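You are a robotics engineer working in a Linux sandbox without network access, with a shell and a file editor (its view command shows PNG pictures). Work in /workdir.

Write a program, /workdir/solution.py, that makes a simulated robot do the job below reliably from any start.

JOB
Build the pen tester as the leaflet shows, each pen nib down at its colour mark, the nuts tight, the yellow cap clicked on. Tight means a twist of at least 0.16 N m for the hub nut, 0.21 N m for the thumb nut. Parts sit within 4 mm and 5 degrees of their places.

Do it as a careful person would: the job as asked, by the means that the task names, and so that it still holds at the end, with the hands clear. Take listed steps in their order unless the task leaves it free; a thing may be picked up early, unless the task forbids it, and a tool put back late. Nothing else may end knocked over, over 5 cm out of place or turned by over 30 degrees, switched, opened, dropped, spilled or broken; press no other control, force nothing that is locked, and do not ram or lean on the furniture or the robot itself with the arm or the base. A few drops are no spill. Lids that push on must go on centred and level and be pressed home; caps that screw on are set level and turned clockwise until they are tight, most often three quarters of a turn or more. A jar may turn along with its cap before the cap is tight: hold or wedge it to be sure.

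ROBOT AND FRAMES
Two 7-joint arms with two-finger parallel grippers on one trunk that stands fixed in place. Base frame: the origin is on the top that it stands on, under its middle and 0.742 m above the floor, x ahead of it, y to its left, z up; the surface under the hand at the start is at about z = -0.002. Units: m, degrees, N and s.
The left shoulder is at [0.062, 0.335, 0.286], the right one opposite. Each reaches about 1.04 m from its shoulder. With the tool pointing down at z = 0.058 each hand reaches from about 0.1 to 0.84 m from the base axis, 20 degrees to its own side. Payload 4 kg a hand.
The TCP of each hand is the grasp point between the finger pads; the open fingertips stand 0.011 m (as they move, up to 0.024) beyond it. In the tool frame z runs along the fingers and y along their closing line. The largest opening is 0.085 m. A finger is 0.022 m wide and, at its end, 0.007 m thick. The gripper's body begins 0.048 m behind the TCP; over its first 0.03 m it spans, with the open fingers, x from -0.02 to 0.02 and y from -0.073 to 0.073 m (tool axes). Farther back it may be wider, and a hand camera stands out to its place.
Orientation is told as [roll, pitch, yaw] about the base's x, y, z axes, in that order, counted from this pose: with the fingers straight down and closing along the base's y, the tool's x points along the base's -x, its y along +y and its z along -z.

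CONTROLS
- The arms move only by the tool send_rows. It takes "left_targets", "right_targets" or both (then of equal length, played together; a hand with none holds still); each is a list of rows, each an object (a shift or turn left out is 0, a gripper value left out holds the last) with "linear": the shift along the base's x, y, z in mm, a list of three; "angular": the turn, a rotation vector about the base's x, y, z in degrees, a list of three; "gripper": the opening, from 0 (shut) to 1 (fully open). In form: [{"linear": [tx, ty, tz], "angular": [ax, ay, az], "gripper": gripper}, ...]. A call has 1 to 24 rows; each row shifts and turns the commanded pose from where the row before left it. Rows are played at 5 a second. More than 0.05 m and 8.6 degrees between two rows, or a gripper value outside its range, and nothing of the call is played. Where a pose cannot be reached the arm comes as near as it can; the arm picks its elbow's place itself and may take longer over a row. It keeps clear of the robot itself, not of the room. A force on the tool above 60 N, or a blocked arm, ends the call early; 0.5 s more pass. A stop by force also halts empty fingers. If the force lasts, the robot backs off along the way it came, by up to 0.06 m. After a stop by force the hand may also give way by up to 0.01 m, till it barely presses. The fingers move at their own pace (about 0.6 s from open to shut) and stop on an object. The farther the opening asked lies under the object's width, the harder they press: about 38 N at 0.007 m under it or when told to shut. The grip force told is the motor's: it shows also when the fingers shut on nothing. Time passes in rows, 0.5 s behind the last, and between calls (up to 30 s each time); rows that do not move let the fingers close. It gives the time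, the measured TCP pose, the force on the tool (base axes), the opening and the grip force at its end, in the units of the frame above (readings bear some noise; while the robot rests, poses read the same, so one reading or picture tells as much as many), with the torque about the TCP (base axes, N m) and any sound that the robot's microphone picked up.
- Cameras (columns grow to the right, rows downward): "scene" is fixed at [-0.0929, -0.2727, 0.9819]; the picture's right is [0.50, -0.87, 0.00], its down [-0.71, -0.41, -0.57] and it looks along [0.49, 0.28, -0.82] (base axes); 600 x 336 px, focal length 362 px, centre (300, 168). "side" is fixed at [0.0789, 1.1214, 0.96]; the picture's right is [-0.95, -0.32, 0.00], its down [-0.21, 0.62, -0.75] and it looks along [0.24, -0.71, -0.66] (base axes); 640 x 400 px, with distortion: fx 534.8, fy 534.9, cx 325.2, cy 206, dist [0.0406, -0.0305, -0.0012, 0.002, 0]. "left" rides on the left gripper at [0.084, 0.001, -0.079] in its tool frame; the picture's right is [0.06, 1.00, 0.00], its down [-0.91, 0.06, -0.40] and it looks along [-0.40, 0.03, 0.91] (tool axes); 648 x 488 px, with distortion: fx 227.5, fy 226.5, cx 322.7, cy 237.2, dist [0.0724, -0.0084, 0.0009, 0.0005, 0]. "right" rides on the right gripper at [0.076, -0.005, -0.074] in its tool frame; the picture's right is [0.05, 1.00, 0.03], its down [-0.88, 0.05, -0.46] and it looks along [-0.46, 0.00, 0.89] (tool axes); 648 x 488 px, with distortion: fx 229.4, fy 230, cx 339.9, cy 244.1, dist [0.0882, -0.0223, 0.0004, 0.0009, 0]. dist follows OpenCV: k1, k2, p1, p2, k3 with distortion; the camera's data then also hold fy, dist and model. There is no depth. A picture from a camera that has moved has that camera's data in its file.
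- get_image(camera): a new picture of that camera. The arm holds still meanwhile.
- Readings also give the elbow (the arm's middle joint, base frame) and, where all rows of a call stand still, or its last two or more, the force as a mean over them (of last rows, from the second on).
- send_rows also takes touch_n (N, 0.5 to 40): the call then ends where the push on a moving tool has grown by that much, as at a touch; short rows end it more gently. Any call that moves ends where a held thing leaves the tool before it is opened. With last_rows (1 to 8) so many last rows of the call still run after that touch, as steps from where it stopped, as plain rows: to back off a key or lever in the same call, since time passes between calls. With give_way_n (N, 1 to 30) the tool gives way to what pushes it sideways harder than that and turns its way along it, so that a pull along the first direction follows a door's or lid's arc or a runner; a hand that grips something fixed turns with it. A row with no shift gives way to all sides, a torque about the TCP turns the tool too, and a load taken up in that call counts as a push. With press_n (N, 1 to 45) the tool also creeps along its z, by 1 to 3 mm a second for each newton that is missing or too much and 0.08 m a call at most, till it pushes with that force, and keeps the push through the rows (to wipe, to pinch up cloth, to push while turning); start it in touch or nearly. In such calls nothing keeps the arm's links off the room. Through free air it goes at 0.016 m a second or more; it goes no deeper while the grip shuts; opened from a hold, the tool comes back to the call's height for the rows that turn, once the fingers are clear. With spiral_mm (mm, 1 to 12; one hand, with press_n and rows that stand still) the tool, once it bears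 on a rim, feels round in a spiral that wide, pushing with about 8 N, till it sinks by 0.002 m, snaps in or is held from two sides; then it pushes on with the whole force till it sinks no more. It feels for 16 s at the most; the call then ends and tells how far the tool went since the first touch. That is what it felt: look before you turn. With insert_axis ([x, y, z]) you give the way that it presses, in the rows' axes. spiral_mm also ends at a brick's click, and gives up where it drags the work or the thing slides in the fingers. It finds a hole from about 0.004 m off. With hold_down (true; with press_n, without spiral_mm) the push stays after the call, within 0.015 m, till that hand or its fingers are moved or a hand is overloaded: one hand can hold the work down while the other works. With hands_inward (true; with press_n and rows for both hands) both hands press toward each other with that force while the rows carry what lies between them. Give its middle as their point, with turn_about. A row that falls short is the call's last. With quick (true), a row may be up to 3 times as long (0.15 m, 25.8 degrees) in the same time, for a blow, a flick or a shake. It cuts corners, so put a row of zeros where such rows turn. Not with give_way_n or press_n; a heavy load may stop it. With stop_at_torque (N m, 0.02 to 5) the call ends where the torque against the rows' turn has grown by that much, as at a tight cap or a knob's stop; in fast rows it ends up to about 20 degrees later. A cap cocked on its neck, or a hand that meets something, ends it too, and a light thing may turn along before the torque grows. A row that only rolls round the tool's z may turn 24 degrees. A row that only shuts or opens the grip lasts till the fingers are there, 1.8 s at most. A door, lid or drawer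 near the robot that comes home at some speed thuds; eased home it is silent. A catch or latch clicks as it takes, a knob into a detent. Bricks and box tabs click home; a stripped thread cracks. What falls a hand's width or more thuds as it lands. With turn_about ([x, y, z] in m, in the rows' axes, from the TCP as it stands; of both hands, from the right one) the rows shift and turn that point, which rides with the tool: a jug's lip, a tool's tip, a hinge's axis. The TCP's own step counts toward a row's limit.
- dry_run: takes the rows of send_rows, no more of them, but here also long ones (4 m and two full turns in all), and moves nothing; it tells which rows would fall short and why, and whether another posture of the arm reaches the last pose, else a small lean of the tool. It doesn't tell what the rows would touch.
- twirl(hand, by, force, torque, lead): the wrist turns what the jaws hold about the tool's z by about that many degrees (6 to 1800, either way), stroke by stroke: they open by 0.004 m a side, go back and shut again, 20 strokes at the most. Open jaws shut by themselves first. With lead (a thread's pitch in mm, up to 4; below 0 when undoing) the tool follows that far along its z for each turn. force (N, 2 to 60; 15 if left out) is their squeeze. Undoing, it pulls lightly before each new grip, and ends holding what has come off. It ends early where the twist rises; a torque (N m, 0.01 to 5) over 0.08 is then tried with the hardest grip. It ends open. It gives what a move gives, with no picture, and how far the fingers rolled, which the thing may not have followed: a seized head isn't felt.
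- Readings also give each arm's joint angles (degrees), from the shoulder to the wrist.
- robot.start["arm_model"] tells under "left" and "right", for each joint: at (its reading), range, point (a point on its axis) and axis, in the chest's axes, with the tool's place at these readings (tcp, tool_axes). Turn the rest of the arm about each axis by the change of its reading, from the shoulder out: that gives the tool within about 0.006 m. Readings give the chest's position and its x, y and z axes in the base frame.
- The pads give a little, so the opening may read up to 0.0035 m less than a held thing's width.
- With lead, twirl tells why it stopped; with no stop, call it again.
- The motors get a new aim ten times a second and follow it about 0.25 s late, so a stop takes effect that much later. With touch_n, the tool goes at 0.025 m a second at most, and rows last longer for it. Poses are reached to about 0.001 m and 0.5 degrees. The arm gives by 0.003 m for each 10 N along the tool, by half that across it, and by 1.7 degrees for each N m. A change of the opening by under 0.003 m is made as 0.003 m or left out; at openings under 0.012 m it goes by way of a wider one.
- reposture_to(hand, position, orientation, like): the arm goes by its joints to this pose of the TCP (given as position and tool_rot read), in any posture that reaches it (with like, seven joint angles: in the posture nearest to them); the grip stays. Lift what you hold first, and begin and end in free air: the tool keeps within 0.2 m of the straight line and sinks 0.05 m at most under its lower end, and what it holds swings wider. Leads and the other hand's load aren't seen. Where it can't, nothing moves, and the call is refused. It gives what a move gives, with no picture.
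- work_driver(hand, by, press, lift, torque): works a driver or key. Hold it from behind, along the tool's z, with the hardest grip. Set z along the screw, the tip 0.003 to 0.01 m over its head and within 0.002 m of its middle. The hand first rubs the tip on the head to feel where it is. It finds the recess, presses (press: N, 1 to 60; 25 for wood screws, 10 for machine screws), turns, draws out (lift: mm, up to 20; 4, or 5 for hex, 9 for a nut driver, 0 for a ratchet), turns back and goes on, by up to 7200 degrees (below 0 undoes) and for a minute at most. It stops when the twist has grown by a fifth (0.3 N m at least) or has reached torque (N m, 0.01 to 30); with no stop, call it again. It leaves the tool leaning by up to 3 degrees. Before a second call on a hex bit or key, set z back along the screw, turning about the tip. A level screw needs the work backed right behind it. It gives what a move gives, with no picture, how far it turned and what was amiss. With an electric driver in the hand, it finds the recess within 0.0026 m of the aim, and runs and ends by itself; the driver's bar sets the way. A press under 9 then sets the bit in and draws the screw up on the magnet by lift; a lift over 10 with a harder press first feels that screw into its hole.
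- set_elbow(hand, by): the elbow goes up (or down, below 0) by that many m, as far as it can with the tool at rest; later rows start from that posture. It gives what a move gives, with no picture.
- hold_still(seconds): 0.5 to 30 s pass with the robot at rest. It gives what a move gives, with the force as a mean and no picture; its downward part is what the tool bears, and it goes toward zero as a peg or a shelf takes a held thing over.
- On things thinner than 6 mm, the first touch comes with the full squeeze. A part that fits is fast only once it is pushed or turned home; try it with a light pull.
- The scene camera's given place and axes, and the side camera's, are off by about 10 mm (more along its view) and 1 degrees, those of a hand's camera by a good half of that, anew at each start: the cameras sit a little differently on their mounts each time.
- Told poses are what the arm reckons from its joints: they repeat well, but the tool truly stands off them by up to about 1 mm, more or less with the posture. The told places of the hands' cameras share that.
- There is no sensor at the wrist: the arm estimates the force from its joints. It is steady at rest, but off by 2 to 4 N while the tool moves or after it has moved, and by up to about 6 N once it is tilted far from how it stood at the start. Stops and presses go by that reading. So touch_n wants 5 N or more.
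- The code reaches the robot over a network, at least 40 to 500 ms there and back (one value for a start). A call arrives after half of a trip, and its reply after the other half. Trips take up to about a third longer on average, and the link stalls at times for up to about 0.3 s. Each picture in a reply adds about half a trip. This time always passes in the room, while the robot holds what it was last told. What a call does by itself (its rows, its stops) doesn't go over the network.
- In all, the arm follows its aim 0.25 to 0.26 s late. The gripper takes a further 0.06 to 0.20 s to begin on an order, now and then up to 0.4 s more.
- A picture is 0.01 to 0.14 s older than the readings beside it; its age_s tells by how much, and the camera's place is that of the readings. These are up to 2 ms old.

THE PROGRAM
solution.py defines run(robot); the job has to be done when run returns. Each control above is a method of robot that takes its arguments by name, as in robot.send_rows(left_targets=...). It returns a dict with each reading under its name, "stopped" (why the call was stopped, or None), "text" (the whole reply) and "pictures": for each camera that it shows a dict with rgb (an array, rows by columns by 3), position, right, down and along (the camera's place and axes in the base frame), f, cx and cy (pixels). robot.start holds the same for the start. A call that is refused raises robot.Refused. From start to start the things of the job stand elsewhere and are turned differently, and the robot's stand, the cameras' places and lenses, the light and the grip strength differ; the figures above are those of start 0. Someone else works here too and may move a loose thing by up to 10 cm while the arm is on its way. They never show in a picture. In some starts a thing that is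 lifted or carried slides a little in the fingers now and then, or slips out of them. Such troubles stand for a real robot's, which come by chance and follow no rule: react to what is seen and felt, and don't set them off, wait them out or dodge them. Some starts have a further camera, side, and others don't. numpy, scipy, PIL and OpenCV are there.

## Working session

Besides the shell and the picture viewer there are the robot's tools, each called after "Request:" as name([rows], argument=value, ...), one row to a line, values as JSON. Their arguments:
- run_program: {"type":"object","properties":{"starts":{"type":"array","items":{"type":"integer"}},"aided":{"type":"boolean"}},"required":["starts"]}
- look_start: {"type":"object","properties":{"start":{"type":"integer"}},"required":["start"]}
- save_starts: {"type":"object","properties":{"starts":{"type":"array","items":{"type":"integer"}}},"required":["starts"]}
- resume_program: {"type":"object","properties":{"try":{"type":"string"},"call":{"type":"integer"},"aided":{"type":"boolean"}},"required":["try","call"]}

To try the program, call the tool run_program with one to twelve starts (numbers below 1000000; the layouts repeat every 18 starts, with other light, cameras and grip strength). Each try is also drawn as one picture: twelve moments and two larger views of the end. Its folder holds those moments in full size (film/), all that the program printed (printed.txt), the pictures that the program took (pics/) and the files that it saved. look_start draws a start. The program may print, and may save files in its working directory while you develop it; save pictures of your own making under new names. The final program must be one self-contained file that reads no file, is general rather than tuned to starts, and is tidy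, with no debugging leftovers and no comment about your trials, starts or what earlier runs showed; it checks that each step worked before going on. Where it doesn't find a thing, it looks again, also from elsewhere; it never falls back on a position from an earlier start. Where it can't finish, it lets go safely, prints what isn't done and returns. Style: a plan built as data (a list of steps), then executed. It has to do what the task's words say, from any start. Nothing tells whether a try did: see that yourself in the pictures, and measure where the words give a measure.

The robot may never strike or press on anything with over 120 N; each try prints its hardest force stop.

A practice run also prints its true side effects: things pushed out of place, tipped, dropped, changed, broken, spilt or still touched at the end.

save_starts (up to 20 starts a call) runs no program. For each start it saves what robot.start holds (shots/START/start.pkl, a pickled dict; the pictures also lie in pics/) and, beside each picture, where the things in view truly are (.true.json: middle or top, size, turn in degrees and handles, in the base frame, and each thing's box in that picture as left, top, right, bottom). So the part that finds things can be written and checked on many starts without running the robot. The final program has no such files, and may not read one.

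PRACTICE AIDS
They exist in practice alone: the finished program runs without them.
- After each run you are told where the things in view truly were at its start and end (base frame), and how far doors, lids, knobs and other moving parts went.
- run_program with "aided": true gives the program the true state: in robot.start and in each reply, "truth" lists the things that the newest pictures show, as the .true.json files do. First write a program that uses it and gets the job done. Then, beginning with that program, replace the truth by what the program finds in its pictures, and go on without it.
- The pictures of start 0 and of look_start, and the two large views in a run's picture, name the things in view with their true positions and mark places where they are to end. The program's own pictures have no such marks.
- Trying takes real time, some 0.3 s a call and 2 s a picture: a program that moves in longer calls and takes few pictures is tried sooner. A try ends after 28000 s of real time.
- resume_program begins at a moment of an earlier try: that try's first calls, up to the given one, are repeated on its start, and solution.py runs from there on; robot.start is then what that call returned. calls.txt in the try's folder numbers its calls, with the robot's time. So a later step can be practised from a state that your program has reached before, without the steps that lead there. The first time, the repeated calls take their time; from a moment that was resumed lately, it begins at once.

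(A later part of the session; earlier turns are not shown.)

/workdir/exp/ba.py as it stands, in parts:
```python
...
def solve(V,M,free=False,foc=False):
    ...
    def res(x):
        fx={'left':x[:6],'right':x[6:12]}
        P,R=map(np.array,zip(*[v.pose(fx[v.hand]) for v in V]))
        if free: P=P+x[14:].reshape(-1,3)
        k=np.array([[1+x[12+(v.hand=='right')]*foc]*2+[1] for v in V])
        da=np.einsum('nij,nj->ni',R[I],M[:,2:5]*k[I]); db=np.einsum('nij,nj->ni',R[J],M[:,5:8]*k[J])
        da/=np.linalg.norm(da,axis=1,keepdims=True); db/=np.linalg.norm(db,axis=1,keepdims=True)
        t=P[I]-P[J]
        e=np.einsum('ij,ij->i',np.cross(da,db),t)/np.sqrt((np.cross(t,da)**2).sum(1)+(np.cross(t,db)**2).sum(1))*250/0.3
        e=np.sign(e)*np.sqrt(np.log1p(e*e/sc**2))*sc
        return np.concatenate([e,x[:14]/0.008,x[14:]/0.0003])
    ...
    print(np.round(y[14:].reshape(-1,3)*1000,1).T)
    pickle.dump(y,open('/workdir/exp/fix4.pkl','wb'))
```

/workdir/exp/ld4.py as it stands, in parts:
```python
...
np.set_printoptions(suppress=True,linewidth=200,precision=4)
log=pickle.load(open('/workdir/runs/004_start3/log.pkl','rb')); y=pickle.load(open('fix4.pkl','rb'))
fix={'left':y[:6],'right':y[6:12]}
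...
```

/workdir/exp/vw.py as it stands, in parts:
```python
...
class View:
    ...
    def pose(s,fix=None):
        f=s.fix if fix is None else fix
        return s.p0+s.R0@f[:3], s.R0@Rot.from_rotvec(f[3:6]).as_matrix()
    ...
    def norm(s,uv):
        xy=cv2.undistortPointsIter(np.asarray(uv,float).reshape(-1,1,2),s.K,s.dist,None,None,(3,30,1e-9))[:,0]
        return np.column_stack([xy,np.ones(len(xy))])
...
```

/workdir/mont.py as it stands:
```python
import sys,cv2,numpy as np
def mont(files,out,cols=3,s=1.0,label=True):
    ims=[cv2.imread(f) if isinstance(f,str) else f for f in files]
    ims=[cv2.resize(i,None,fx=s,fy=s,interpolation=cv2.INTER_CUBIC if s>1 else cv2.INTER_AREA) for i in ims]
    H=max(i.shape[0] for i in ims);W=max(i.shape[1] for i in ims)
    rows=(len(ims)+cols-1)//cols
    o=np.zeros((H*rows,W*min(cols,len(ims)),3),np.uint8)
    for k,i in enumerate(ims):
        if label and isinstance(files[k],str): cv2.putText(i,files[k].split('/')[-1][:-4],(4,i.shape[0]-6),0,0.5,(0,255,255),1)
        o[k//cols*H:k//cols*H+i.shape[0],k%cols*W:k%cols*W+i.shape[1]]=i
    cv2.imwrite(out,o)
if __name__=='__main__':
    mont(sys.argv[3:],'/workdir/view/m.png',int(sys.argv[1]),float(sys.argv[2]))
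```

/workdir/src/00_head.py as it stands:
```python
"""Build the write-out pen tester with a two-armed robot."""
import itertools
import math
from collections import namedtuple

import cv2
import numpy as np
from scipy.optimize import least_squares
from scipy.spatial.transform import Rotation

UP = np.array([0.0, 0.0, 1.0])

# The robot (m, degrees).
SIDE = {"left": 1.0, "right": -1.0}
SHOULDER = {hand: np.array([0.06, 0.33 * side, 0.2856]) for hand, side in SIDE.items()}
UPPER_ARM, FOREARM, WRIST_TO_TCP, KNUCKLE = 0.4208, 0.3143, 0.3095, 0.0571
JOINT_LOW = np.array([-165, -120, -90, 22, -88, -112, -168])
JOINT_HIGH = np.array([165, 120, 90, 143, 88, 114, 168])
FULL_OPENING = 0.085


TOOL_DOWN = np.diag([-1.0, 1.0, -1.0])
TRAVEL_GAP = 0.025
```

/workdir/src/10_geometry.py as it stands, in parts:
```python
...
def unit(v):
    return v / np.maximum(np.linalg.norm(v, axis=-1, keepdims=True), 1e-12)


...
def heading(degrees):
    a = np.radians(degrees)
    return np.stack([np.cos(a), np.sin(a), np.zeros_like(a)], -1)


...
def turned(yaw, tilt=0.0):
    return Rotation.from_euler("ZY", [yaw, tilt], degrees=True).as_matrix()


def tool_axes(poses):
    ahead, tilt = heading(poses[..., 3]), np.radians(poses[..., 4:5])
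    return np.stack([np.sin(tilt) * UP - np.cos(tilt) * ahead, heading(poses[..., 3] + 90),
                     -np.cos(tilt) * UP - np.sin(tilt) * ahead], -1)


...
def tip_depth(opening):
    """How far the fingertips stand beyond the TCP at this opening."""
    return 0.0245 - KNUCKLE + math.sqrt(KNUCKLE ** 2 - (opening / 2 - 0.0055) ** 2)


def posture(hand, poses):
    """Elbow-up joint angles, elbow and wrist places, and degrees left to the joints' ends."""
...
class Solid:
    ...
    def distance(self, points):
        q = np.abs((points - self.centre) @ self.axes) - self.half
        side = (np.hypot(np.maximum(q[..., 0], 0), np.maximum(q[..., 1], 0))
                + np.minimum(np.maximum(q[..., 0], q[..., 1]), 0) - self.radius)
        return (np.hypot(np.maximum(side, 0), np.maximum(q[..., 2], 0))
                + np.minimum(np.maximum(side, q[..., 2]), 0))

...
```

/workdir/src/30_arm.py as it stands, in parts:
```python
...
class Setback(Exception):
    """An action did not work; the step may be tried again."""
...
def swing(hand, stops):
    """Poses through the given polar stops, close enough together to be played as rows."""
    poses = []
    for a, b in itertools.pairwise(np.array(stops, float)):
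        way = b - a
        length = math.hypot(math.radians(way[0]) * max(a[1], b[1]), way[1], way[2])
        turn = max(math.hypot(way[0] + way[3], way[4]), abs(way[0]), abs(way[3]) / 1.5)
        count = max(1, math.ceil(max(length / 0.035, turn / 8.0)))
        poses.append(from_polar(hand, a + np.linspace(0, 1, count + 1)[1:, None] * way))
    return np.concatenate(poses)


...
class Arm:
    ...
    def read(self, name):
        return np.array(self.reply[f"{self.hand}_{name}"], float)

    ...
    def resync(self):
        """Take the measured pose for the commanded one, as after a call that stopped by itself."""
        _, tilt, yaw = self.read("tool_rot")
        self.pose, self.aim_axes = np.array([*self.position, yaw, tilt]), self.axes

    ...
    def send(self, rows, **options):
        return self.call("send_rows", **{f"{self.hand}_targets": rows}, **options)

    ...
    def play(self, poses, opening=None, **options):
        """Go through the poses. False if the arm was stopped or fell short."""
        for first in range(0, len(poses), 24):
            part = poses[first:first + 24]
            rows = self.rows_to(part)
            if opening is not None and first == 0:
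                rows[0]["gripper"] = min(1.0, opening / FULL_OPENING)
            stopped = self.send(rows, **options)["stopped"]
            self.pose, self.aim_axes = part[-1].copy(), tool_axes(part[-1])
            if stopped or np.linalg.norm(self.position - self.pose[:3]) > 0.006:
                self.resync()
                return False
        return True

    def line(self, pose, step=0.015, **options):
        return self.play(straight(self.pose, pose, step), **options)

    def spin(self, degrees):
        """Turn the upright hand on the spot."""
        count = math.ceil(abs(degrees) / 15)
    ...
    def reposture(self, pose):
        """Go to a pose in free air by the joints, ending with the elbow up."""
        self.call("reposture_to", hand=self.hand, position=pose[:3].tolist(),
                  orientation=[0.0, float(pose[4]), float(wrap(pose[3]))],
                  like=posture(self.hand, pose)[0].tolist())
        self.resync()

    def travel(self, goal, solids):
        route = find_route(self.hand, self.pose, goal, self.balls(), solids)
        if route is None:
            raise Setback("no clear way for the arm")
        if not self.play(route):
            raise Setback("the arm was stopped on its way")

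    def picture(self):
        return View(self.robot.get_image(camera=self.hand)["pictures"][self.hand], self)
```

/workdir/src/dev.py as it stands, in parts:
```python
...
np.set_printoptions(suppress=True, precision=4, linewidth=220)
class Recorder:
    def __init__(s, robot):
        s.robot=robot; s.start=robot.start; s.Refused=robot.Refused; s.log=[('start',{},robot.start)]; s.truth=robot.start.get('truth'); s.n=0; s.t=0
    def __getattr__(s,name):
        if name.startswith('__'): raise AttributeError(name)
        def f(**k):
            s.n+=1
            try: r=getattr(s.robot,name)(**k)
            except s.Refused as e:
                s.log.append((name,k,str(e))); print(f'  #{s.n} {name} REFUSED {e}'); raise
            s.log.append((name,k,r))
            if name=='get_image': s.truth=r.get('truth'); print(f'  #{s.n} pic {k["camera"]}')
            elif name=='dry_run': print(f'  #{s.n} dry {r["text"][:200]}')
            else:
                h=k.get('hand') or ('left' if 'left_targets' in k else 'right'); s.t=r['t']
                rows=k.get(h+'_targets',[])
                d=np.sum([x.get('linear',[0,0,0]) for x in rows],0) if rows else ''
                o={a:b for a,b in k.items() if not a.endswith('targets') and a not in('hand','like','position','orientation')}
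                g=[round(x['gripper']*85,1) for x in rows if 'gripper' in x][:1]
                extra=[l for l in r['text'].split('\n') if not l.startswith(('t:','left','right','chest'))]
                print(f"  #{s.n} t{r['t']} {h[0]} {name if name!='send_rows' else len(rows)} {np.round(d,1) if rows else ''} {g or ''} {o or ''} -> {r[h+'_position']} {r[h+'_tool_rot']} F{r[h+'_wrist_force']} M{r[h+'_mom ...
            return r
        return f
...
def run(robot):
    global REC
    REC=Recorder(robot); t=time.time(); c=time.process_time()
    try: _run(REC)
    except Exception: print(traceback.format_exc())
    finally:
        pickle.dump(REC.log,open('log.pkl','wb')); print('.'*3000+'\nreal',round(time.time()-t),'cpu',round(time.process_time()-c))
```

```bash
cd /workdir; ls runs; grep -v ' pic ' $(ls -d runs/*_start3 | tail -1)/printed.txt | cut -c1-260; df -h . | tail -1
```

```text
002_start0
004_start3
005_start16
005_start17
005_start3
005_start9
  #1 t1.9 l reposture_to    -> [0.3442, 0.1511, 0.3595] [0.1, 0.2, -2.3] F[0.7, -1.7, -0.4] M0.13 w0.0851 g0.2 q[28, 4, -5, 93, 0, 84, 150] 
  #2 t3.0 l 1 [0. 0. 0.]   -> [0.3444, 0.1511, 0.36] [-0.2, -0.3, -2.2] F[0.5, -1.5, -0.2] M0.21 w0.0851 g0.1 q[28, 3, -5, 94, 0, 83, 150] 
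  #4 t5.5 l 5 [0. 0. 0.]   -> [0.3441, 0.1514, 0.3594] [0.1, -0.4, 73.1] F[1.6, -0.6, 0.2] M0.05 w0.0851 g0.0 q[30, 3, -3, 93, 0, 83, 74] 
  #6 t8.0 l 5 [0. 0. 0.]   -> [0.3445, 0.1515, 0.3595] [0.1, -0.3, 148.0] F[1.1, 0.1, -0.8] M0.06 w0.0851 g0.0 q[31, 3, -1, 93, 0, 84, 0] 
  #8 t10.5 l 5 [0. 0. 0.]   -> [0.3442, 0.1513, 0.3597] [-0.2, -0.4, -137.1] F[0.7, -0.7, -0.5] M-0.21 w0.0851 g0.1 q[33, 3, 1, 93, 0, 84, -74] 
  #10 t13.0 l 5 [0. 0. 0.]   -> [0.3441, 0.1514, 0.3596] [0.0, -0.4, -62.1] F[1.0, -1.6, -1.1] M0.14 w0.0851 g0.0 q[62, 2, 32, 95, -2, 83, -148] 
  #12 t16.2 r reposture_to    -> [0.43, -0.1638, 0.36] [0.1, 0.0, -5.7] F[1.4, -1.3, -0.2] M-0.04 w0.0851 g0.1 q[22, 13, -3, 82, 1, 85, 150] 
  #13 t17.2 r 1 [0. 0. 0.]   -> [0.43, -0.1638, 0.36] [0.1, 0.0, -5.7] F[1.4, -1.2, -0.1] M-0.04 w0.0851 g0.0 q[22, 13, -3, 82, 1, 85, 150] 
  #15 t19.6 r 5 [0. 0. 0.]   -> [0.4304, -0.1636, 0.3604] [-0.2, 0.0, -80.8] F[0.3, -0.7, -0.5] M-0.05 w0.0851 g0.1 q[63, 16, 54, 83, -13, 87, 90] 
  #17 t22.0 r 5 [0. 0. 0.]   -> [0.4298, -0.1634, 0.3598] [-0.1, -0.1, -155.8] F[1.2, 0.4, -0.7] M0.12 w0.0851 g0.1 q[76, 26, 81, 84, -25, 92, 28] 
  #19 t24.3 r 5 [0. 0. 0.]   -> [0.4301, -0.1638, 0.3602] [-0.2, -0.1, 129.1] F[1.6, -0.5, -0.3] M-0.05 w0.0851 g0.1 q[76, 40, 103, 84, -41, 103, -31] 
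  #21 t26.6 r 5 [0. 0. 0.]   -> [0.43, -0.1639, 0.3597] [-0.3, 0.0, 54.1] F[1.3, 0.7, -0.8] M-0.11 w0.0851 g0.1 q[70, 54, 120, 84, -52, 117, -92] 
  #23 t31.2 r 17 [-123.8 -209.6   20. ]   -> [0.3058, -0.3728, 0.3796] [0.0, 0.1, 169.8] F[1.6, 0.5, 0.0] M-0.02 w0.0851 g0.0 q[108, 17, 140, 102, -11, 90, 23] 
  #24 t35.0 l 15 [-54.4 371.7 -59.5]   -> [0.2897, 0.5233, 0.3004] [-0.2, -0.4, -139.7] F[2.2, -1.6, -0.7] M0.21 w0.0851 g0.1 q[21, -2, 60, 109, 2, 72, -1] 
[-40.   0.   0. 108.   0.  72.   0.] [ 0.0049 -0.0104 -0.0007]
  #25 t40.5 l 23 [ 246.5 -467.8    0. ]   -> [0.5362, 0.0551, 0.3006] [0.0, -0.3, -120.0] F[0.4, -0.3, -1.1] M0.09 w0.0851 g0.0 q[53, 39, 51, 61, -30, 91, -70] 
[ 30.  34.   0.  60.   0.  86. -90.] [0.0359 0.0927 0.0255]
  #26 t46.1 l 24 [-171.6  676.5  -46. ]   -> [0.3644, 0.7315, 0.2544] [0.0, -0.1, 157.3] F[1.4, -1.6, -2.6] M0.18 w0.0851 g0.2 q[-33, 31, 33, 79, -17, 75, 89] 
  #27 t47.5 l 3 [-54.7  31.6  -4. ]   -> [0.3102, 0.7633, 0.2499] [-0.1, -0.1, 150.0] F[1.9, -0.5, -2.0] M0.08 w0.0851 g0.1 q[-41, 30, 31, 80, -16, 74, 103] 
[-60.  28.   0.  79.   0.  72.  90.] [-0.0566  0.028   0.0074]
  #28 t53.1 l 24 [  34. -587.    0.]   -> [0.3437, 0.1766, 0.2506] [0.0, 0.1, -112.5] F[3.3, -0.8, -0.8] M0.03 w0.0851 g0.0 q[64, 6, 40, 112, -4, 63, -90] 
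  #29 t54.7 l 4 [-54.2 -38.9   0. ]   -> [0.2903, 0.1376, 0.2503] [-0.1, -0.2, -99.7] F[2.2, -0.7, -0.9] M-0.07 w0.0851 g0.1 q[72, 2, 35, 116, -2, 62, -117] 
[  40.    3.    0.  115.    0.   62. -120.] [ 0.0038  0.0041 -0.0002]
  #30 t60.3 l 24 [113.7 -95.4   0. ]   -> [0.4037, 0.0431, 0.2504] [-0.2, -0.3, 81.8] F[-0.7, -0.1, -1.2] M0.19 w0.0851 g0.0 q[47, 22, 10, 90, -3, 68, 62] 
  #31 t62.9 l 9 [ 39.5 -33.2   0. ]   -> [0.4425, 0.0104, 0.2499] [0.0, -0.4, 20.2] F[-0.3, -0.8, -0.1] M0.0 w0.0851 g0.0 q[39, 28, -2, 80, 1, 72, 119] 
[ 40.  28.   0.  79.   0.  72. 120.] [-0.0045 -0.009  -0.0015]
  #32 t66.5 l 14 [-103.   321.4  -50. ]   -> [0.3393, 0.3318, 0.1999] [-0.2, 24.9, 60.0] F[2.8, -1.4, -0.6] M0.01 w0.0851 g0.1 q[-11, 17, 10, 114, -20, 70, 151] 
[-18.  17.   0. 114. -18.  69. 147.] [-0.0029  0.0105  0.    ]
  #33 t70.8 l 18 [ 20.   0. 180.]   -> [0.3588, 0.3312, 0.3791] [-0.1, 0.0, 179.9] F[0.1, -0.3, -1.7] M0.08 w0.0851 g0.1 q[-3, -2, -3, 95, 0, 87, 1] 
[-0. -2. -0. 95.  0. 87. -0.] [ 0.0011 -0.0052  0.0002]
  #34 t73.6 l 10 [-107.2  229.8    0. ]   -> [0.2512, 0.5618, 0.3792] [0.1, -0.2, -129.9] F[1.2, -1.8, -0.3] M0.05 w0.0851 g0.0 q[-27, -2, 23, 96, 1, 87, 0] 
[-50.  -2.  -0.  95.   0.  87.  -0.] [ 0.0082 -0.0085  0.0003]
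  #35 t76.8 l 11 [ 160.7  191.5 -180. ]   -> [0.4124, 0.7532, 0.1986] [0.1, -0.2, -130.0] F[1.0, -1.6, -0.1] M0.14 w0.0851 g0.1 q[-38, 39, 23, 74, -15, 71, 11] 
[-50.  37.   0.  73.   0.  69.  -0.] [-0.0405  0.028   0.0066]
  #36 t82.3 l 24 [ 118.3 -704.    85.2]   -> [0.5305, 0.0492, 0.2843] [-0.2, -0.3, 149.3] F[1.3, -0.4, -1.1] M-0.09 w0.0851 g0.0 q[30, 34, -2, 63, 1, 83, -1] 
  #37 t84.1 l 5 [ -82.9 -106.2   14.8]   -> [0.4473, -0.0569, 0.2993] [0.0, -0.2, 135.0] F[1.2, 0.3, -0.8] M-0.06 w0.0851 g0.1 q[42, 34, -6, 61, 3, 85, -2] 
[45. 34.  0. 60.  0. 86.  0.] [-0.0116 -0.0135 -0.0002]
  #38 t86.9 l 10 [-190.9  190.9   60. ]   -> [0.2558, 0.1349, 0.359] [0.1, -0.1, 135.1] F[1.9, -1.9, -0.6] M0.06 w0.0851 g0.1 q[36, -5, -7, 101, -1, 83, 1] 
[ 45.  -4.  -0. 101.   0.  83.   0.] [ 0.0022 -0.0021 -0.    ]
  #39 t90.5 l 14 [ 16.5 378.    0. ]   -> [0.2721, 0.5124, 0.3587] [-0.2, -0.5, -140.0] F[3.0, -1.5, -0.8] M0.02 w0.0851 g0.0 q[0, -6, 36, 102, 4, 84, -4] 
[-40.  -4.  -0. 101.   0.  83.  -0.] [ 0.0183 -0.0278  0.0012]
  #40 t91.5 l set_elbow   {'by': 0.1} -> [0.2725, 0.5121, 0.3587] [-0.2, -0.5, -140.1] F[3.0, -1.3, -0.6] M0.02 w0.0851 g0.1 q[0, -6, 36, 102, 4, 84, -4] 
[-40.  -4.  -0. 101.   0.  83.  -0.] [ 0.0183 -0.0278  0.0012]
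  #41 t94.1 l 9 [168.5 141.4 -60. ]   -> [0.4412, 0.6539, 0.2983] [-0.2, -0.4, -140.1] F[0.7, -1.6, -1.2] M0.08 w0.0851 g0.0 q[-18, 30, 39, 73, -18, 83, 16] 
[-40.  27.   0.  73.   0.  81.  -0.] [-0.0566  0.051   0.013 ]
  #42 t95.5 l set_elbow   {'by': 0.1} -> [0.4412, 0.6535, 0.2984] [-0.2, -0.3, -140.1] F[0.8, -1.0, -0.9] M-0.04 w0.0851 g0.0 q[-21, 29, 33, 73, -15, 82, 13] 
[-40.  27.   0.  73.   0.  81.  -0.] [-0.0456  0.0432  0.0083]
  #43 t98.0 l reposture_to    -> [0.4433, 0.6513, 0.3] [0.2, -0.2, -140.1] F[0.5, -0.1, -2.0] M0.01 w0.0851 g0.1 q[-39, 27, 2, 72, -1, 81, 1] 
....................................................................................................................................................................................................................................................................
real 49 cpu 0
/dev/vda        252G  1.8G   80G   3% /
```

```bash
cd /workdir; python3 - <<'E'
import re
s=open('src/dev.py').read()
s=s.replace("class Recorder:","""import builtins
_LOG=[]
def print(*a,**k):
    if not _LOG: _LOG.append(open('log.txt','w'))
    builtins.print(*a,file=_LOG[0],flush=True)
class Recorder:""")
s=s.replace("except Exception: print(traceback.format_exc())","except Exception: print(traceback.format_exc()); builtins.print(traceback.format_exc()[-600:])")
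s=s.replace("print('.'*3000+'\\nreal'","builtins.print('real'")
open('src/dev.py','w').write(s)
s=open('src/30_arm.py').read()
s=s.replace("""like=posture(self.hand, pose)[0].tolist())
        self.resync()""","""like=posture(self.hand, pose)[0].tolist())
        return self.arrived(pose)""")
s=s.replace("""            stopped = self.send(rows, **options)["stopped"]
            self.pose, self.aim_axes = part[-1].copy(), tool_axes(part[-1])
            if stopped or np.linalg.norm(self.position - self.pose[:3]) > 0.006:
                self.resync()
                return False
        return True
""","""            self.send(rows, **options)
            if not self.arrived(part[-1]):
                return False
        return True

    def arrived(self, pose):
        if self.reply["stopped"] or np.linalg.norm(self.position - pose[:3]) > 0.006:
            self.resync()
            return False
        self.pose, self.aim_axes = pose.copy(), tool_axes(pose)
        return True
""")
s=s.replace("abs(way[3]) / 1.5)","abs(way[3]))")
s=re.sub(r'    def spin\(.*?\n\n','',s,flags=re.S)
s=s.replace("""            raise Setback("the arm was stopped on its way")
""","""            raise Setback("the arm was stopped on its way")
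        q, elbow, _, _ = posture(self.hand, goal)
        if np.linalg.norm(elbow - self.read("elbow")) > 0.05 or np.abs(q - self.read("joint angles")).max() > 40:
            self.reposture(goal)
""")
open('src/30_arm.py','w').write(s)
E
python3 mont.py 5 0.6 runs/005_start16/pics/0[0-9][1-9]_left.png runs/005_start16/pics/0[0-9][1-9]_right.png runs/005_start17/pics/0[0-9][1-9]_left.png runs/005_start17/pics/0[0-9][1-9]_right.png
```

```text
(no output)
```

View /workdir/view/m.png

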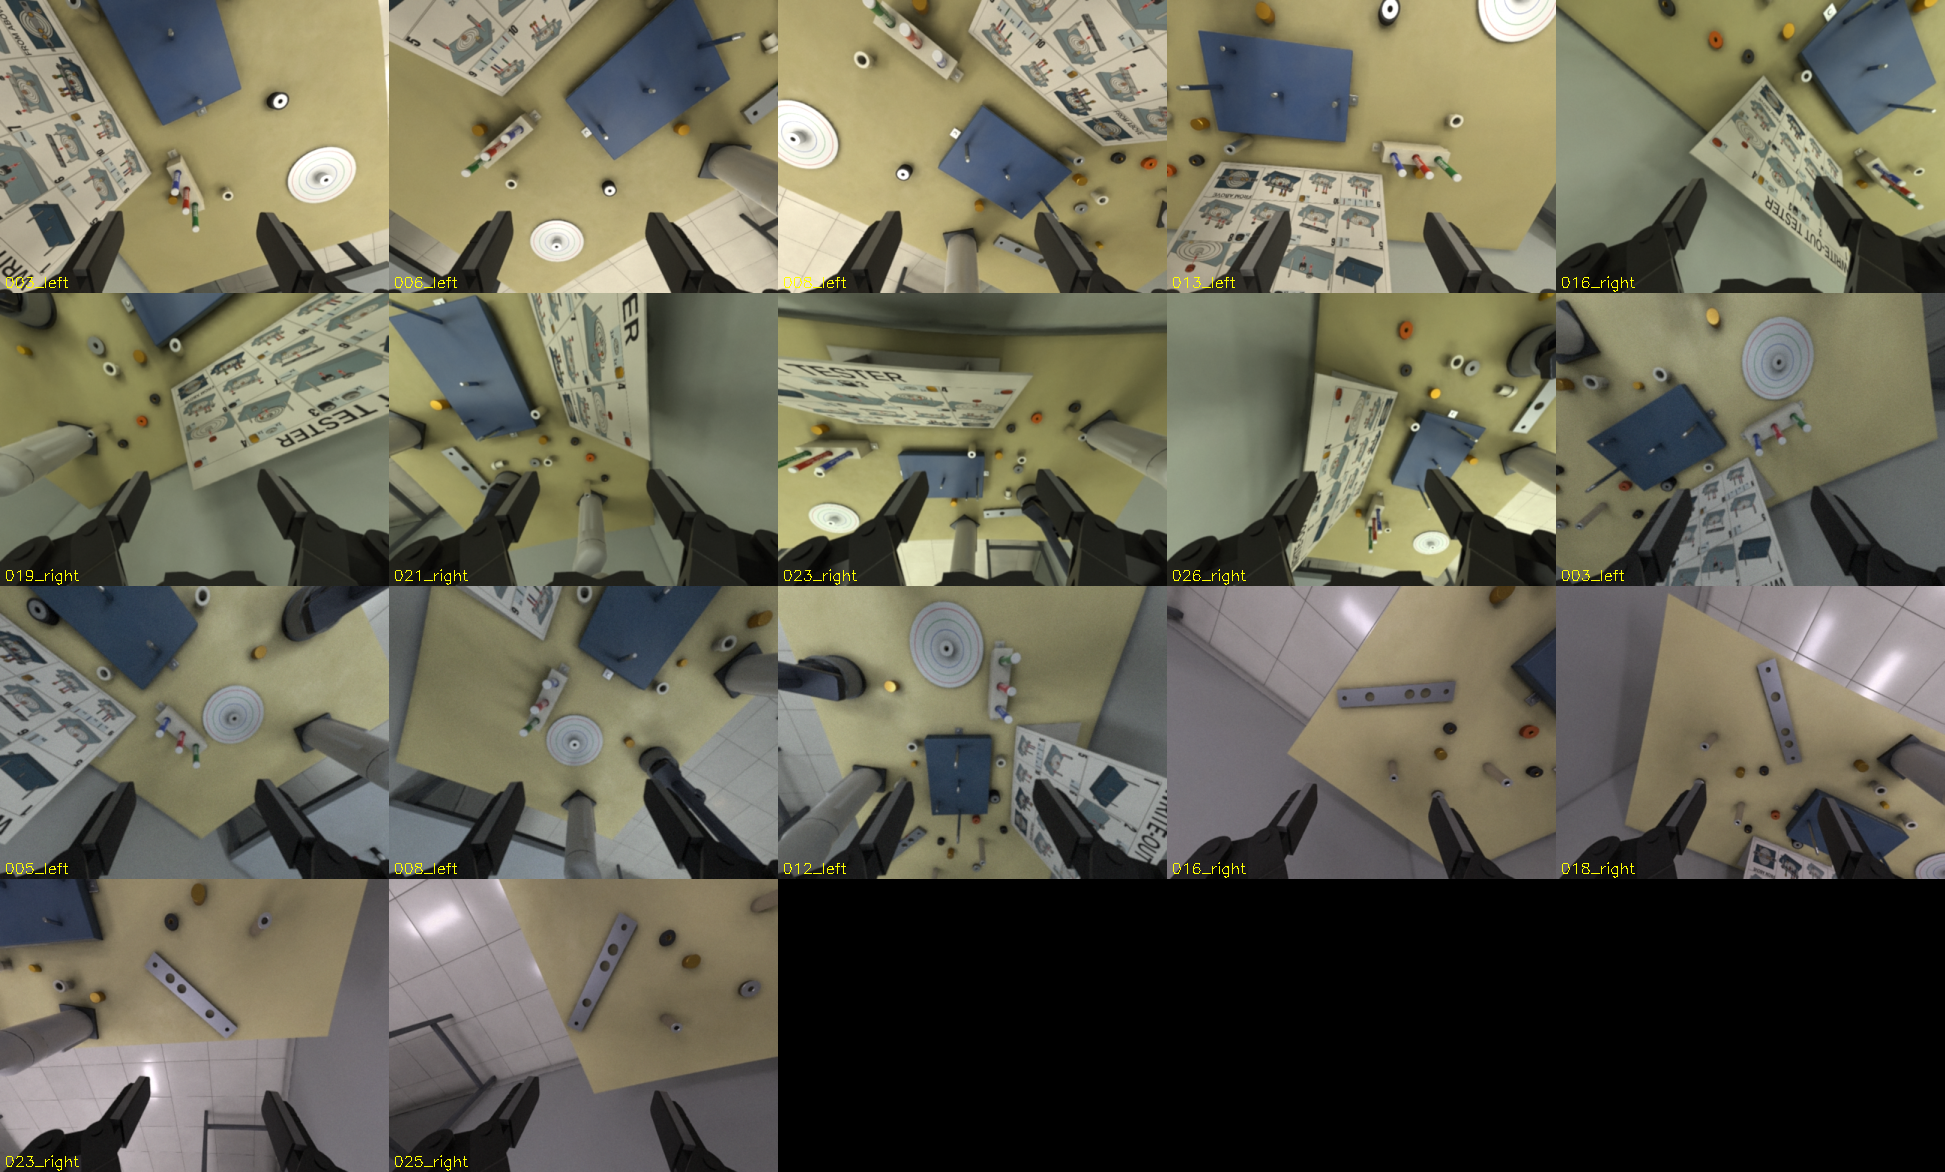

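```bash
cd /workdir; cat > src/20_vision.py <<'E'
# ---------------------------------------------------------------------------
# Pictures
# ---------------------------------------------------------------------------

def sample(image, pixels):
    """Interpolated values of an image at an array of [column, row] places."""
    flat = pixels.reshape(-1, 2).astype(np.float32)
    padded = np.concatenate([flat, np.zeros((1024 - len(flat) % 1024, 2), np.float32)]).reshape(-1, 1024, 2)
    values = cv2.remap(image, padded, None, cv2.INTER_LINEAR, borderMode=cv2.BORDER_REPLICATE)
    return values.reshape(-1, *image.shape[2:])[:len(flat)].reshape(pixels.shape[:-1] + image.shape[2:])


class View:
    """A hand camera's picture, with the places of the camera and the tool when it was taken."""

    def __init__(self, picture, arm):
        self.rgb, self.hand, self.fix = picture["rgb"], arm.hand, arm.camera_fix
        self.tcp, self.tool, self.opening = arm.position, arm.axes, arm.opening
        self.focal = np.array([picture["f"], picture.get("fy", picture["f"])], float)
        self.centre = np.array([picture["cx"], picture["cy"]], float)
        self.dist = np.array(picture.get("dist", np.zeros(5)), float)
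        self.told_eye = np.array(picture["position"], float)
        told = np.column_stack([picture["right"], picture["down"], picture["along"]])
        self.told_axes = Rotation.from_matrix(told).as_matrix()
        self.blockers = []
        self.table_tone = None

    def place(self, fix):
        """The camera's place and axes with a mounting error (shift, turn) taken out."""
        return self.told_eye + self.told_axes @ fix[:3], self.told_axes @ cv2.Rodrigues(fix[3:])[0]

    @property
    def eye(self):
        return self.place(self.fix)[0]

    @functools.cached_property
    def smooth(self):
        return cv2.GaussianBlur(self.rgb.astype(np.float32), (0, 0), 0.7)

    @functools.cached_property
    def features(self):
        """Rays (camera axes) and descriptors of small spots that can be recognised elsewhere."""
        sift = cv2.SIFT_create(900, contrastThreshold=0.015, enable_precise_upscale=True)
        spots, codes = sift.detectAndCompute(cv2.cvtColor(self.rgb, cv2.COLOR_RGB2GRAY), None)
        small = [i for i, spot in enumerate(spots) if spot.size < 8]
        if len(small) < 2:
            return None
        return self.rays(np.array([spots[i].pt for i in small])), codes[small]

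    def rays(self, pixels):
        matrix = np.array([[self.focal[0], 0, self.centre[0]], [0, self.focal[1], self.centre[1]], [0, 0, 1]])
        flat = cv2.undistortPointsIter(pixels.reshape(-1, 1, 2), matrix, self.dist, None, None, (3, 30, 1e-9))
        return unit(np.column_stack([flat[:, 0], np.ones(len(flat))]))

    def project(self, points):
        eye, axes = self.place(self.fix)
        local = (points - eye) @ axes
        depth = np.maximum(local[..., 2], 1e-3)
        x, y = np.clip(local[..., 0] / depth, -3, 3), np.clip(local[..., 1] / depth, -3, 3)
        r = np.minimum(x * x + y * y, 2.5)
        k1, k2, p1, p2, k3 = self.dist
        grow = 1 + r * (k1 + r * (k2 + r * k3))
        return self.centre + self.focal * np.stack([x * grow + 2 * p1 * x * y + p2 * (r + 2 * x * x),
                                                    y * grow + p1 * (r + 2 * y * y) + 2 * p2 * x * y], -1)

    def shows(self, points, pixels=None):
        """Which points lie inside the picture and not behind the gripper."""
        pixels = self.project(points) if pixels is None else pixels
        rows, columns = self.rgb.shape[:2]
        seen = ((pixels[..., 0] > 3) & (pixels[..., 0] < columns - 4)
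                & (pixels[..., 1] > 3) & (pixels[..., 1] < rows - 4))
        eye, way = (self.eye - self.tcp) @ self.tool, (points - self.eye) @ self.tool
        for face in (-0.012, 0.012):
            share = (face - eye[0]) / np.minimum(way[..., 0], -1e-6)
            out = np.abs(eye[1] + share * way[..., 1]) - self.opening / 2
            up = tip_depth(self.opening) - eye[2] - share * way[..., 2]
            finger = (up > -0.002) & (out > -0.0015) & ((out < 0.015) | (up > 0.032))
            seen &= ~((share < 1.05) & (finger | (up > 0.06) | ((up > 0.04) & (out > 0.035 - up))))
        return seen

    def tones(self, points):
        """Brightness, redness and yellowness (all logarithmic) where the points show."""
        return np.log(sample(self.smooth, self.project(points)) + 8) @ TONES

    def across(self, points, tangents):
        """Pixels of points on edges, and the directions across those edges in the picture."""
        pixels = self.project(points)
        along = unit(self.project(points + 1e-4 * tangents) - pixels)
        return pixels, along[..., ::-1] * [1, -1]

    def edge_score(self, points, tangents):
        """How well outlines (..., point, 3) lie on edges of the picture, from about 0 to 1."""
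        pixels, normal = self.across(points, tangents)
        over, along = (np.linalg.norm(sample(self.smooth, pixels + way) - sample(self.smooth, pixels - way), axis=-1)
                       for way in (0.75 * normal, 0.75 * normal[..., ::-1] * [1, -1]))
        seen = self.shows(points, pixels)
        score = seen * (over - along) / (over + along + 15)
        return score.sum(-1) / np.maximum(seen.sum(-1), 0.6 * seen.shape[-1])

    def find_edges(self, points, tangents, reach):
        """The best edge within `reach` pixels across each point: pixels, normals and weights."""
        pixels, normal = self.across(points, tangents)
        steps = np.arange(-reach - 1, reach + 1.01, 0.5)
        profile = sample(self.smooth, pixels[:, None] + steps[:, None] * normal[:, None])
        slope = np.linalg.norm(profile[:, 2:] - profile[:, :-2], axis=-1)
        before, here, after = slope[:, :-2], slope[:, 1:-1], slope[:, 2:]
        peaks = here * (here >= before) * (here > after)
        best = np.arange(len(points)), np.argmax(np.sqrt(peaks) * np.exp(-0.5 * (steps[2:-2] / reach) ** 2), 1)
        bend = np.minimum(before - 2 * here + after, -1e-6)[best]
        offset = steps[2:-2][best[1]] + np.clip(0.25 * (before - after)[best] / bend, -0.5, 0.5)
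        weight = peaks[best] ** 2 / (peaks[best] ** 2 + 100) * self.shows(points, pixels)
        return pixels + offset[:, None] * normal, normal, weight


def circle(centre, radius, axes=None, count=48):
    """Points and tangents of a circle, level unless axes are given."""
    axes = np.eye(3) if axes is None else axes
    angles = np.linspace(0, 360, count, endpoint=False)
    return centre + radius * heading(angles) @ axes.T, heading(angles + 90) @ axes.T


def segment(a, b, count=24):
    return a + np.linspace(0.04, 0.96, count)[:, None] * (b - a), np.tile(unit(b - a), (count, 1))


def joined(outlines):
    return tuple(np.concatenate(arrays) for arrays in zip(*outlines))


def rectangle(centre, axes, length, width):
    corners = centre + np.array([[1, 1, 0], [-1, 1, 0], [-1, -1, 0], [1, -1, 0]]) * [length / 2, width / 2, 0] @ axes.T
    return joined(segment(a, b, count) for a, b, count in zip(corners, np.roll(corners, -1, 0), (48, 24, 48, 24)))


def hidden(eye, points, solids):
    """Which points the solids hide from the eye(s)."""
    way = eye - points
    trail = points + np.linspace(0.03, 0.75, 25).reshape(-1, *[1] * way.ndim) ** 1.5 * way
    covered = np.zeros(way.shape[:-1], bool)
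    for solid in solids:
        covered |= solid.distance(trail).min(0) < 0
    return covered


def fit_outline(views, outline, guess, spread, reaches=(4, 2, 1.5), solids=()):
    """Fit outline(parameters, eye) -> (points, tangents) to the pictures' edges.

    `spread` tells how far each parameter may be from its guess. Returns the parameters and the
    share of the visible outline that lies on edges.
    """
    guess, spread = np.array(guess, float), np.array(spread, float)
    clear = [~hidden(view.eye, outline(guess, view.eye)[0], solids) for view in views]
    x, unity = np.zeros(len(guess)), np.eye(len(guess))
    for reach in reaches:
        edges = [view.find_edges(*outline(guess + x * spread, view.eye), reach) for view in views]
        weight = np.concatenate([edge[2] * free for edge, free in zip(edges, clear)])

        def misses(at):
            return np.concatenate([((view.project(outline(guess + at * spread, view.eye)[0]) - pixels) * normal).sum(1)
                                   for view, (pixels, normal, _) in zip(views, edges)])

        miss = misses(x)
        slopes = np.column_stack([(misses(x + 0.01 * e) - miss) / 0.01 for e in unity])
        step = np.zeros(len(x))
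        for soft in np.geomspace(reach, 0.4, 6):
            trust = weight / (1 + ((miss + slopes @ step) / soft) ** 2)
            step = -np.linalg.solve(slopes.T * trust @ slopes + unity, slopes.T @ (trust * miss) + x)
        x += step
    seen = sum((view.shows(outline(guess + x * spread, view.eye)[0]) & free).sum() for view, free in zip(views, clear))
    return guess + x * spread, (weight * (np.abs(misses(x)) < 0.8)).sum() / max(seen, 0.4 * len(clear[0]))


def match_spots(views):
    """Spots that two views share: the two views' numbers and the ray in each camera's axes."""
    found = []
    for (i, a), (j, b) in itertools.combinations(enumerate(views), 2):
        if a.features is None or b.features is None or np.linalg.norm(a.told_eye - b.told_eye) < 0.04:
            continue
        pairs = [(m.queryIdx, m.trainIdx) for m, rival in cv2.BFMatcher().knnMatch(a.features[1], b.features[1], 2)
                 if m.distance < 0.75 * rival.distance]
        first, second = np.array(pairs, int).reshape(-1, 2).T
        ray_a, ray_b = a.features[0][first], b.features[0][second]
        spots, gap, angle = meet(a.told_eye, ray_a @ a.told_axes.T, b.told_eye, ray_b @ b.told_axes.T)
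        good = ((np.abs(gap) < 0.03) & (angle > 0.12) & (np.abs(spots[:, 2] - 0.13) < 0.2)
                & a.shows(spots) & b.shows(spots))
        found.append((np.full(good.sum(), i), np.full(good.sum(), j), ray_a[good], ray_b[good]))
    return joined(found)


def meet(eye_a, ray_a, eye_b, ray_b):
    """Where pairs of rays pass nearest, the gap between them there, and the sine of their angle."""
    normal = np.cross(ray_a, ray_b)
    angle = np.maximum(np.linalg.norm(normal, axis=-1), 1e-6)
    apart = eye_b - eye_a
    far = (np.cross(apart, ray_b) * normal).sum(-1) / angle ** 2
    return eye_a + far[:, None] * ray_a, (apart * normal).sum(-1) / angle, angle


def calibrate(views):
    """Find both cameras' mounting errors from shared spots. Returns the spots' places."""
    first, second, ray_a, ray_b = match_spots(views)
    slots = {hand: slice(6 * n, 6 * n + 6) for n, hand in enumerate(SIDE)}

    def sights(x):
        eyes, axes = map(np.array, zip(*(view.place(x[slots[view.hand]]) for view in views)))
        return (eyes[first], np.einsum("nij,nj->ni", axes[first], ray_a),
                eyes[second], np.einsum("nij,nj->ni", axes[second], ray_b))

    def misses(x, soft):
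        gap = meet(*sights(x))[1] / soft
        return np.concatenate([np.sign(gap) * np.sqrt(np.log1p(gap * gap)) * soft / 0.001, x / 0.008])

    x = np.zeros(12)
    for soft in (0.01, 0.003, 0.001):
        x = least_squares(misses, x, args=(soft,), x_scale=1e-3, ftol=1e-4).x
    for view in views:
        view.fix[:] = x[slots[view.hand]]
    spots, gap, angle = meet(*sights(x))
    return spots[(np.abs(gap) < 0.0012) & (angle > 0.2)]


E
sed -i 's/^import itertools/import functools\nimport itertools/' src/00_head.py
cat >> src/00_head.py <<'E'
TONES = np.array([[1 / 3, 1, 0.5], [1 / 3, -1, 0.5], [1 / 3, 0, -1]], np.float32)
E
cat > lib.py <<'E'
import glob,pickle,sys,time,types
for _f in sorted(glob.glob('/workdir/src/[0-9]*.py')): exec(compile(open(_f).read(),_f,'exec'))
np.set_printoptions(suppress=True,precision=4,linewidth=200)
from mont import mont
def plane(v,o,a,b,ra,rb,res,grid=0.01):
    A=np.arange(ra[0],ra[1],res);B=np.arange(rb[1],rb[0],-res)
    P=np.array(o)+A[None,:,None]*np.array(a)+B[:,None,None]*np.array(b)
    uv=v.project(P).astype(np.float32)
    im=cv2.remap(v.rgb[:,:,::-1].copy(),uv[...,0],uv[...,1],cv2.INTER_CUBIC)
    im=(255*(im/255.)**0.7).astype(np.uint8); o=im.copy()
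    for g in np.arange(np.ceil(ra[0]/grid),ra[1]/grid):
        x=int(round((g*grid-ra[0])/res)); cv2.line(o,(x,0),(x,9999),(0,255,255))
        if g%2==0: cv2.putText(im,str(int(round(g*grid*1000))),(x-8,10),0,0.35,(0,0,255))
    for g in np.arange(np.ceil(rb[0]/grid),rb[1]/grid):
        x=int(round((rb[1]-g*grid)/res)); cv2.line(o,(0,x),(9999,x),(0,255,255)); cv2.putText(im,str(int(round(g*grid*1000))),(0,x+3),0,0.35,(0,0,255))
    return cv2.addWeighted(im,0.85,o,0.15,0)
def elev(v,xy,ra,rb,res,grid=0.01):
    d=np.array([xy[0],xy[1],0])-v.eye; d[2]=0; d=unit(d)
    return plane(v,[xy[0],xy[1],0],np.cross(d,[0,0,1]),[0,0,1],ra,rb,res,grid)
def crop(v,P,half=40,z=4,pts=None):
    c=v.project(np.array(P,float)); M=np.array([[z,0,half*z-c[0]*z],[0,z,half*z-c[1]*z]])
    im=cv2.warpAffine(v.rgb[:,:,::-1].copy(),M,(int(2*half*z),)*2,flags=cv2.INTER_CUBIC)
    if pts is not None:
        for u,s in zip((v.project(pts)-c+half)*z,v.shows(pts)): cv2.circle(im,(int(round(u[0])),int(round(u[1]))),0,(0,255,0) if s else (0,0,255),1)
    return im
def load4():
    log=pickle.load(open('/workdir/runs/004_start3/log.pkl','rb')); y=pickle.load(open('/workdir/exp/fix4.pkl','rb'))
    fix={'left':y[:6],'right':y[6:12]}
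    V=[View(l[2],types.SimpleNamespace(hand=l[0],camera_fix=fix[l[0]],position=l[3],axes=Rotation.from_euler('xyz',l[4],degrees=True).as_matrix()@TOOL_DOWN,opening=0.085)) for l in log]
    for v,d in zip(V,y[14:].reshape(-1,3)): v.told_eye+=d
    return V
E
cat > exp/t3.py <<'E'
from lib import *
V=load4()
f=lambda p,e:rectangle(p[:3],turned(p[3]),p[4],p[5])
for sel in (range(0,15),range(15,21),range(0,21)):
    p,q=fit_outline([V[i] for i in sel],f,[0.3275,0.256,0.035,-92.3,0.318,0.2115],[.01,.01,.01,2,.01,.01],(4,2,1.5,1)); print(p,q)
B=p;A=turned(p[3])
for n,g in (('L',[0.3331,0.39,0.142]),('C',[0.3271,0.2562,0.0855]),('R',[0.322,0.1215,0.142]),('S',[0.2486,0.1664,0.073])):
    p,q=fit_outline([V[i] for i in range(15,21)],lambda p,e:circle(p[:3],p[3],count=16),[*g,0.0036],[.002,.002,.002,.001],(1.5,1,1)); print(n,(p[:3]-B[:3])@A,p[3],q)
def radial(v,c,rmax,n=''):
    r=np.arange(0.001,rmax,0.0001); P=c+r[:,None,None]*heading(np.arange(0,360,3.))
    im=sample(v.smooth,v.project(P)); g=np.median(np.linalg.norm(im[4:]-im[:-4],axis=-1),1)
    print('  radial',n,[(round(r[i+2]*1000/1.076,1),int(g[i])) for i in range(2,len(g)-2) if g[i]==g[max(0,i-4):i+5].max() and g[i]>2.5])
def at(v,uv,z):
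    e,a=v.place(v.fix); d=v.rays(np.array([uv],float))[0]@a.T; return e+d*(z-e[2])/d[2]
ims=[]
for n,g,r,vs in (('bearing',[0.39,-0.021,0.009],0.0194,(23,26,18,27)),('wheel',[0.324,0.025,0.024],0.015,(23,26,27,34)),('pillar',[0.288,0.063,0.0767],0.0125,(23,25,26,34)),('bush',[0.306,-0.228,0.0326],0.016,(24,28,8,9)),('hub',at(V[28],(361,204),0.011),0.017,(28,24,8,9)),('thumb',at(V[27],(368,183),0.009),0.016,(27,24,28,34)),('platehub',[0.229,0.521,0.022],0.016,(22,21,20,15)),('weight',[0.163,0.213,0.022],0.0145,(16,19,18,17)),('cap',[0.476,0.191,0.013],0.009,(18,16,17,19)),('pen',[0.455,0.511,0.15],0.008,(21,0,1,2,3,4))):
    vs=[V[i] for i in vs]
    p,q=fit_outline(vs,lambda p,e:circle(p[:3],p[3]),[*g,r],[.003,.003,.003,.002],(3,2,1.5,1)); print(n,p,'r',round(p[3]/1.076,4),'h',round((p[2]+0.004)/1.076,4),round(q,2)); radial(vs[0],p[:3],0.025 if n!='platehub' else 0.02)
    for v in vs[:2]: ims.append(crop(v,p[:3],45,4,circle(p[:3],p[3])[0]))
mont(ims,'view/a.png',5)
p,q=fit_outline([V[i] for i in (22,21,20,15)],lambda p,e:circle(p[:3],p[3]),[0.229,0.521,0.002,0.097],[.003]*4);print('plate',p,q); radial(V[22],p[:3],0.1)
def br(p,e):
    A=turned(p[3]); return joined([rectangle(p[:3],A,p[4],p[5])]+[circle(p[:3]+A[:,0]*p[6+i],p[11+(0<i<4)]) for i in range(5)])
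p,q=fit_outline([V[i] for i in (23,25,27,34,17,35)],br,[0.168,0.008,0.009,-94,0.308,0.047,-.1345,-.084,-.046,.063,.1345,.006,.012],[.003]*3+[1]+[.003]*9,(6,4,3,2,1.5,1));print('bridge',p[:4],p[4:]/1.076,q)
mont([plane(V[25],p[:3],heading(p[3]),heading(p[3]+90),(-.17,.17),(-.04,.04),0.0002),plane(V[34],p[:3]+heading(p[3]+90)*p[5]/2,heading(p[3]),UP,(-.17,.17),(-.025,.015),0.0002)],'view/b.png',1)
E
PYTHONPATH=. python3 exp/t3.py
```

```text
Traceback (most recent call last):
  File "/workdir/exp/t3.py", line 1, in <module>
    from lib import *
  File "/workdir/lib.py", line 2, in <module>
    for _f in sorted(glob.glob('/workdir/src/[0-9]*.py')): exec(compile(open(_f).read(),_f,'exec'))
                                                           ~~~~^^^^^^^^^^^^^^^^^^^^^^^^^^^^^^^^^^^^
  File "/workdir/src/00_head.py", line 7, in <module>
    import cv2
ModuleNotFoundError: No module named 'cv2'
```

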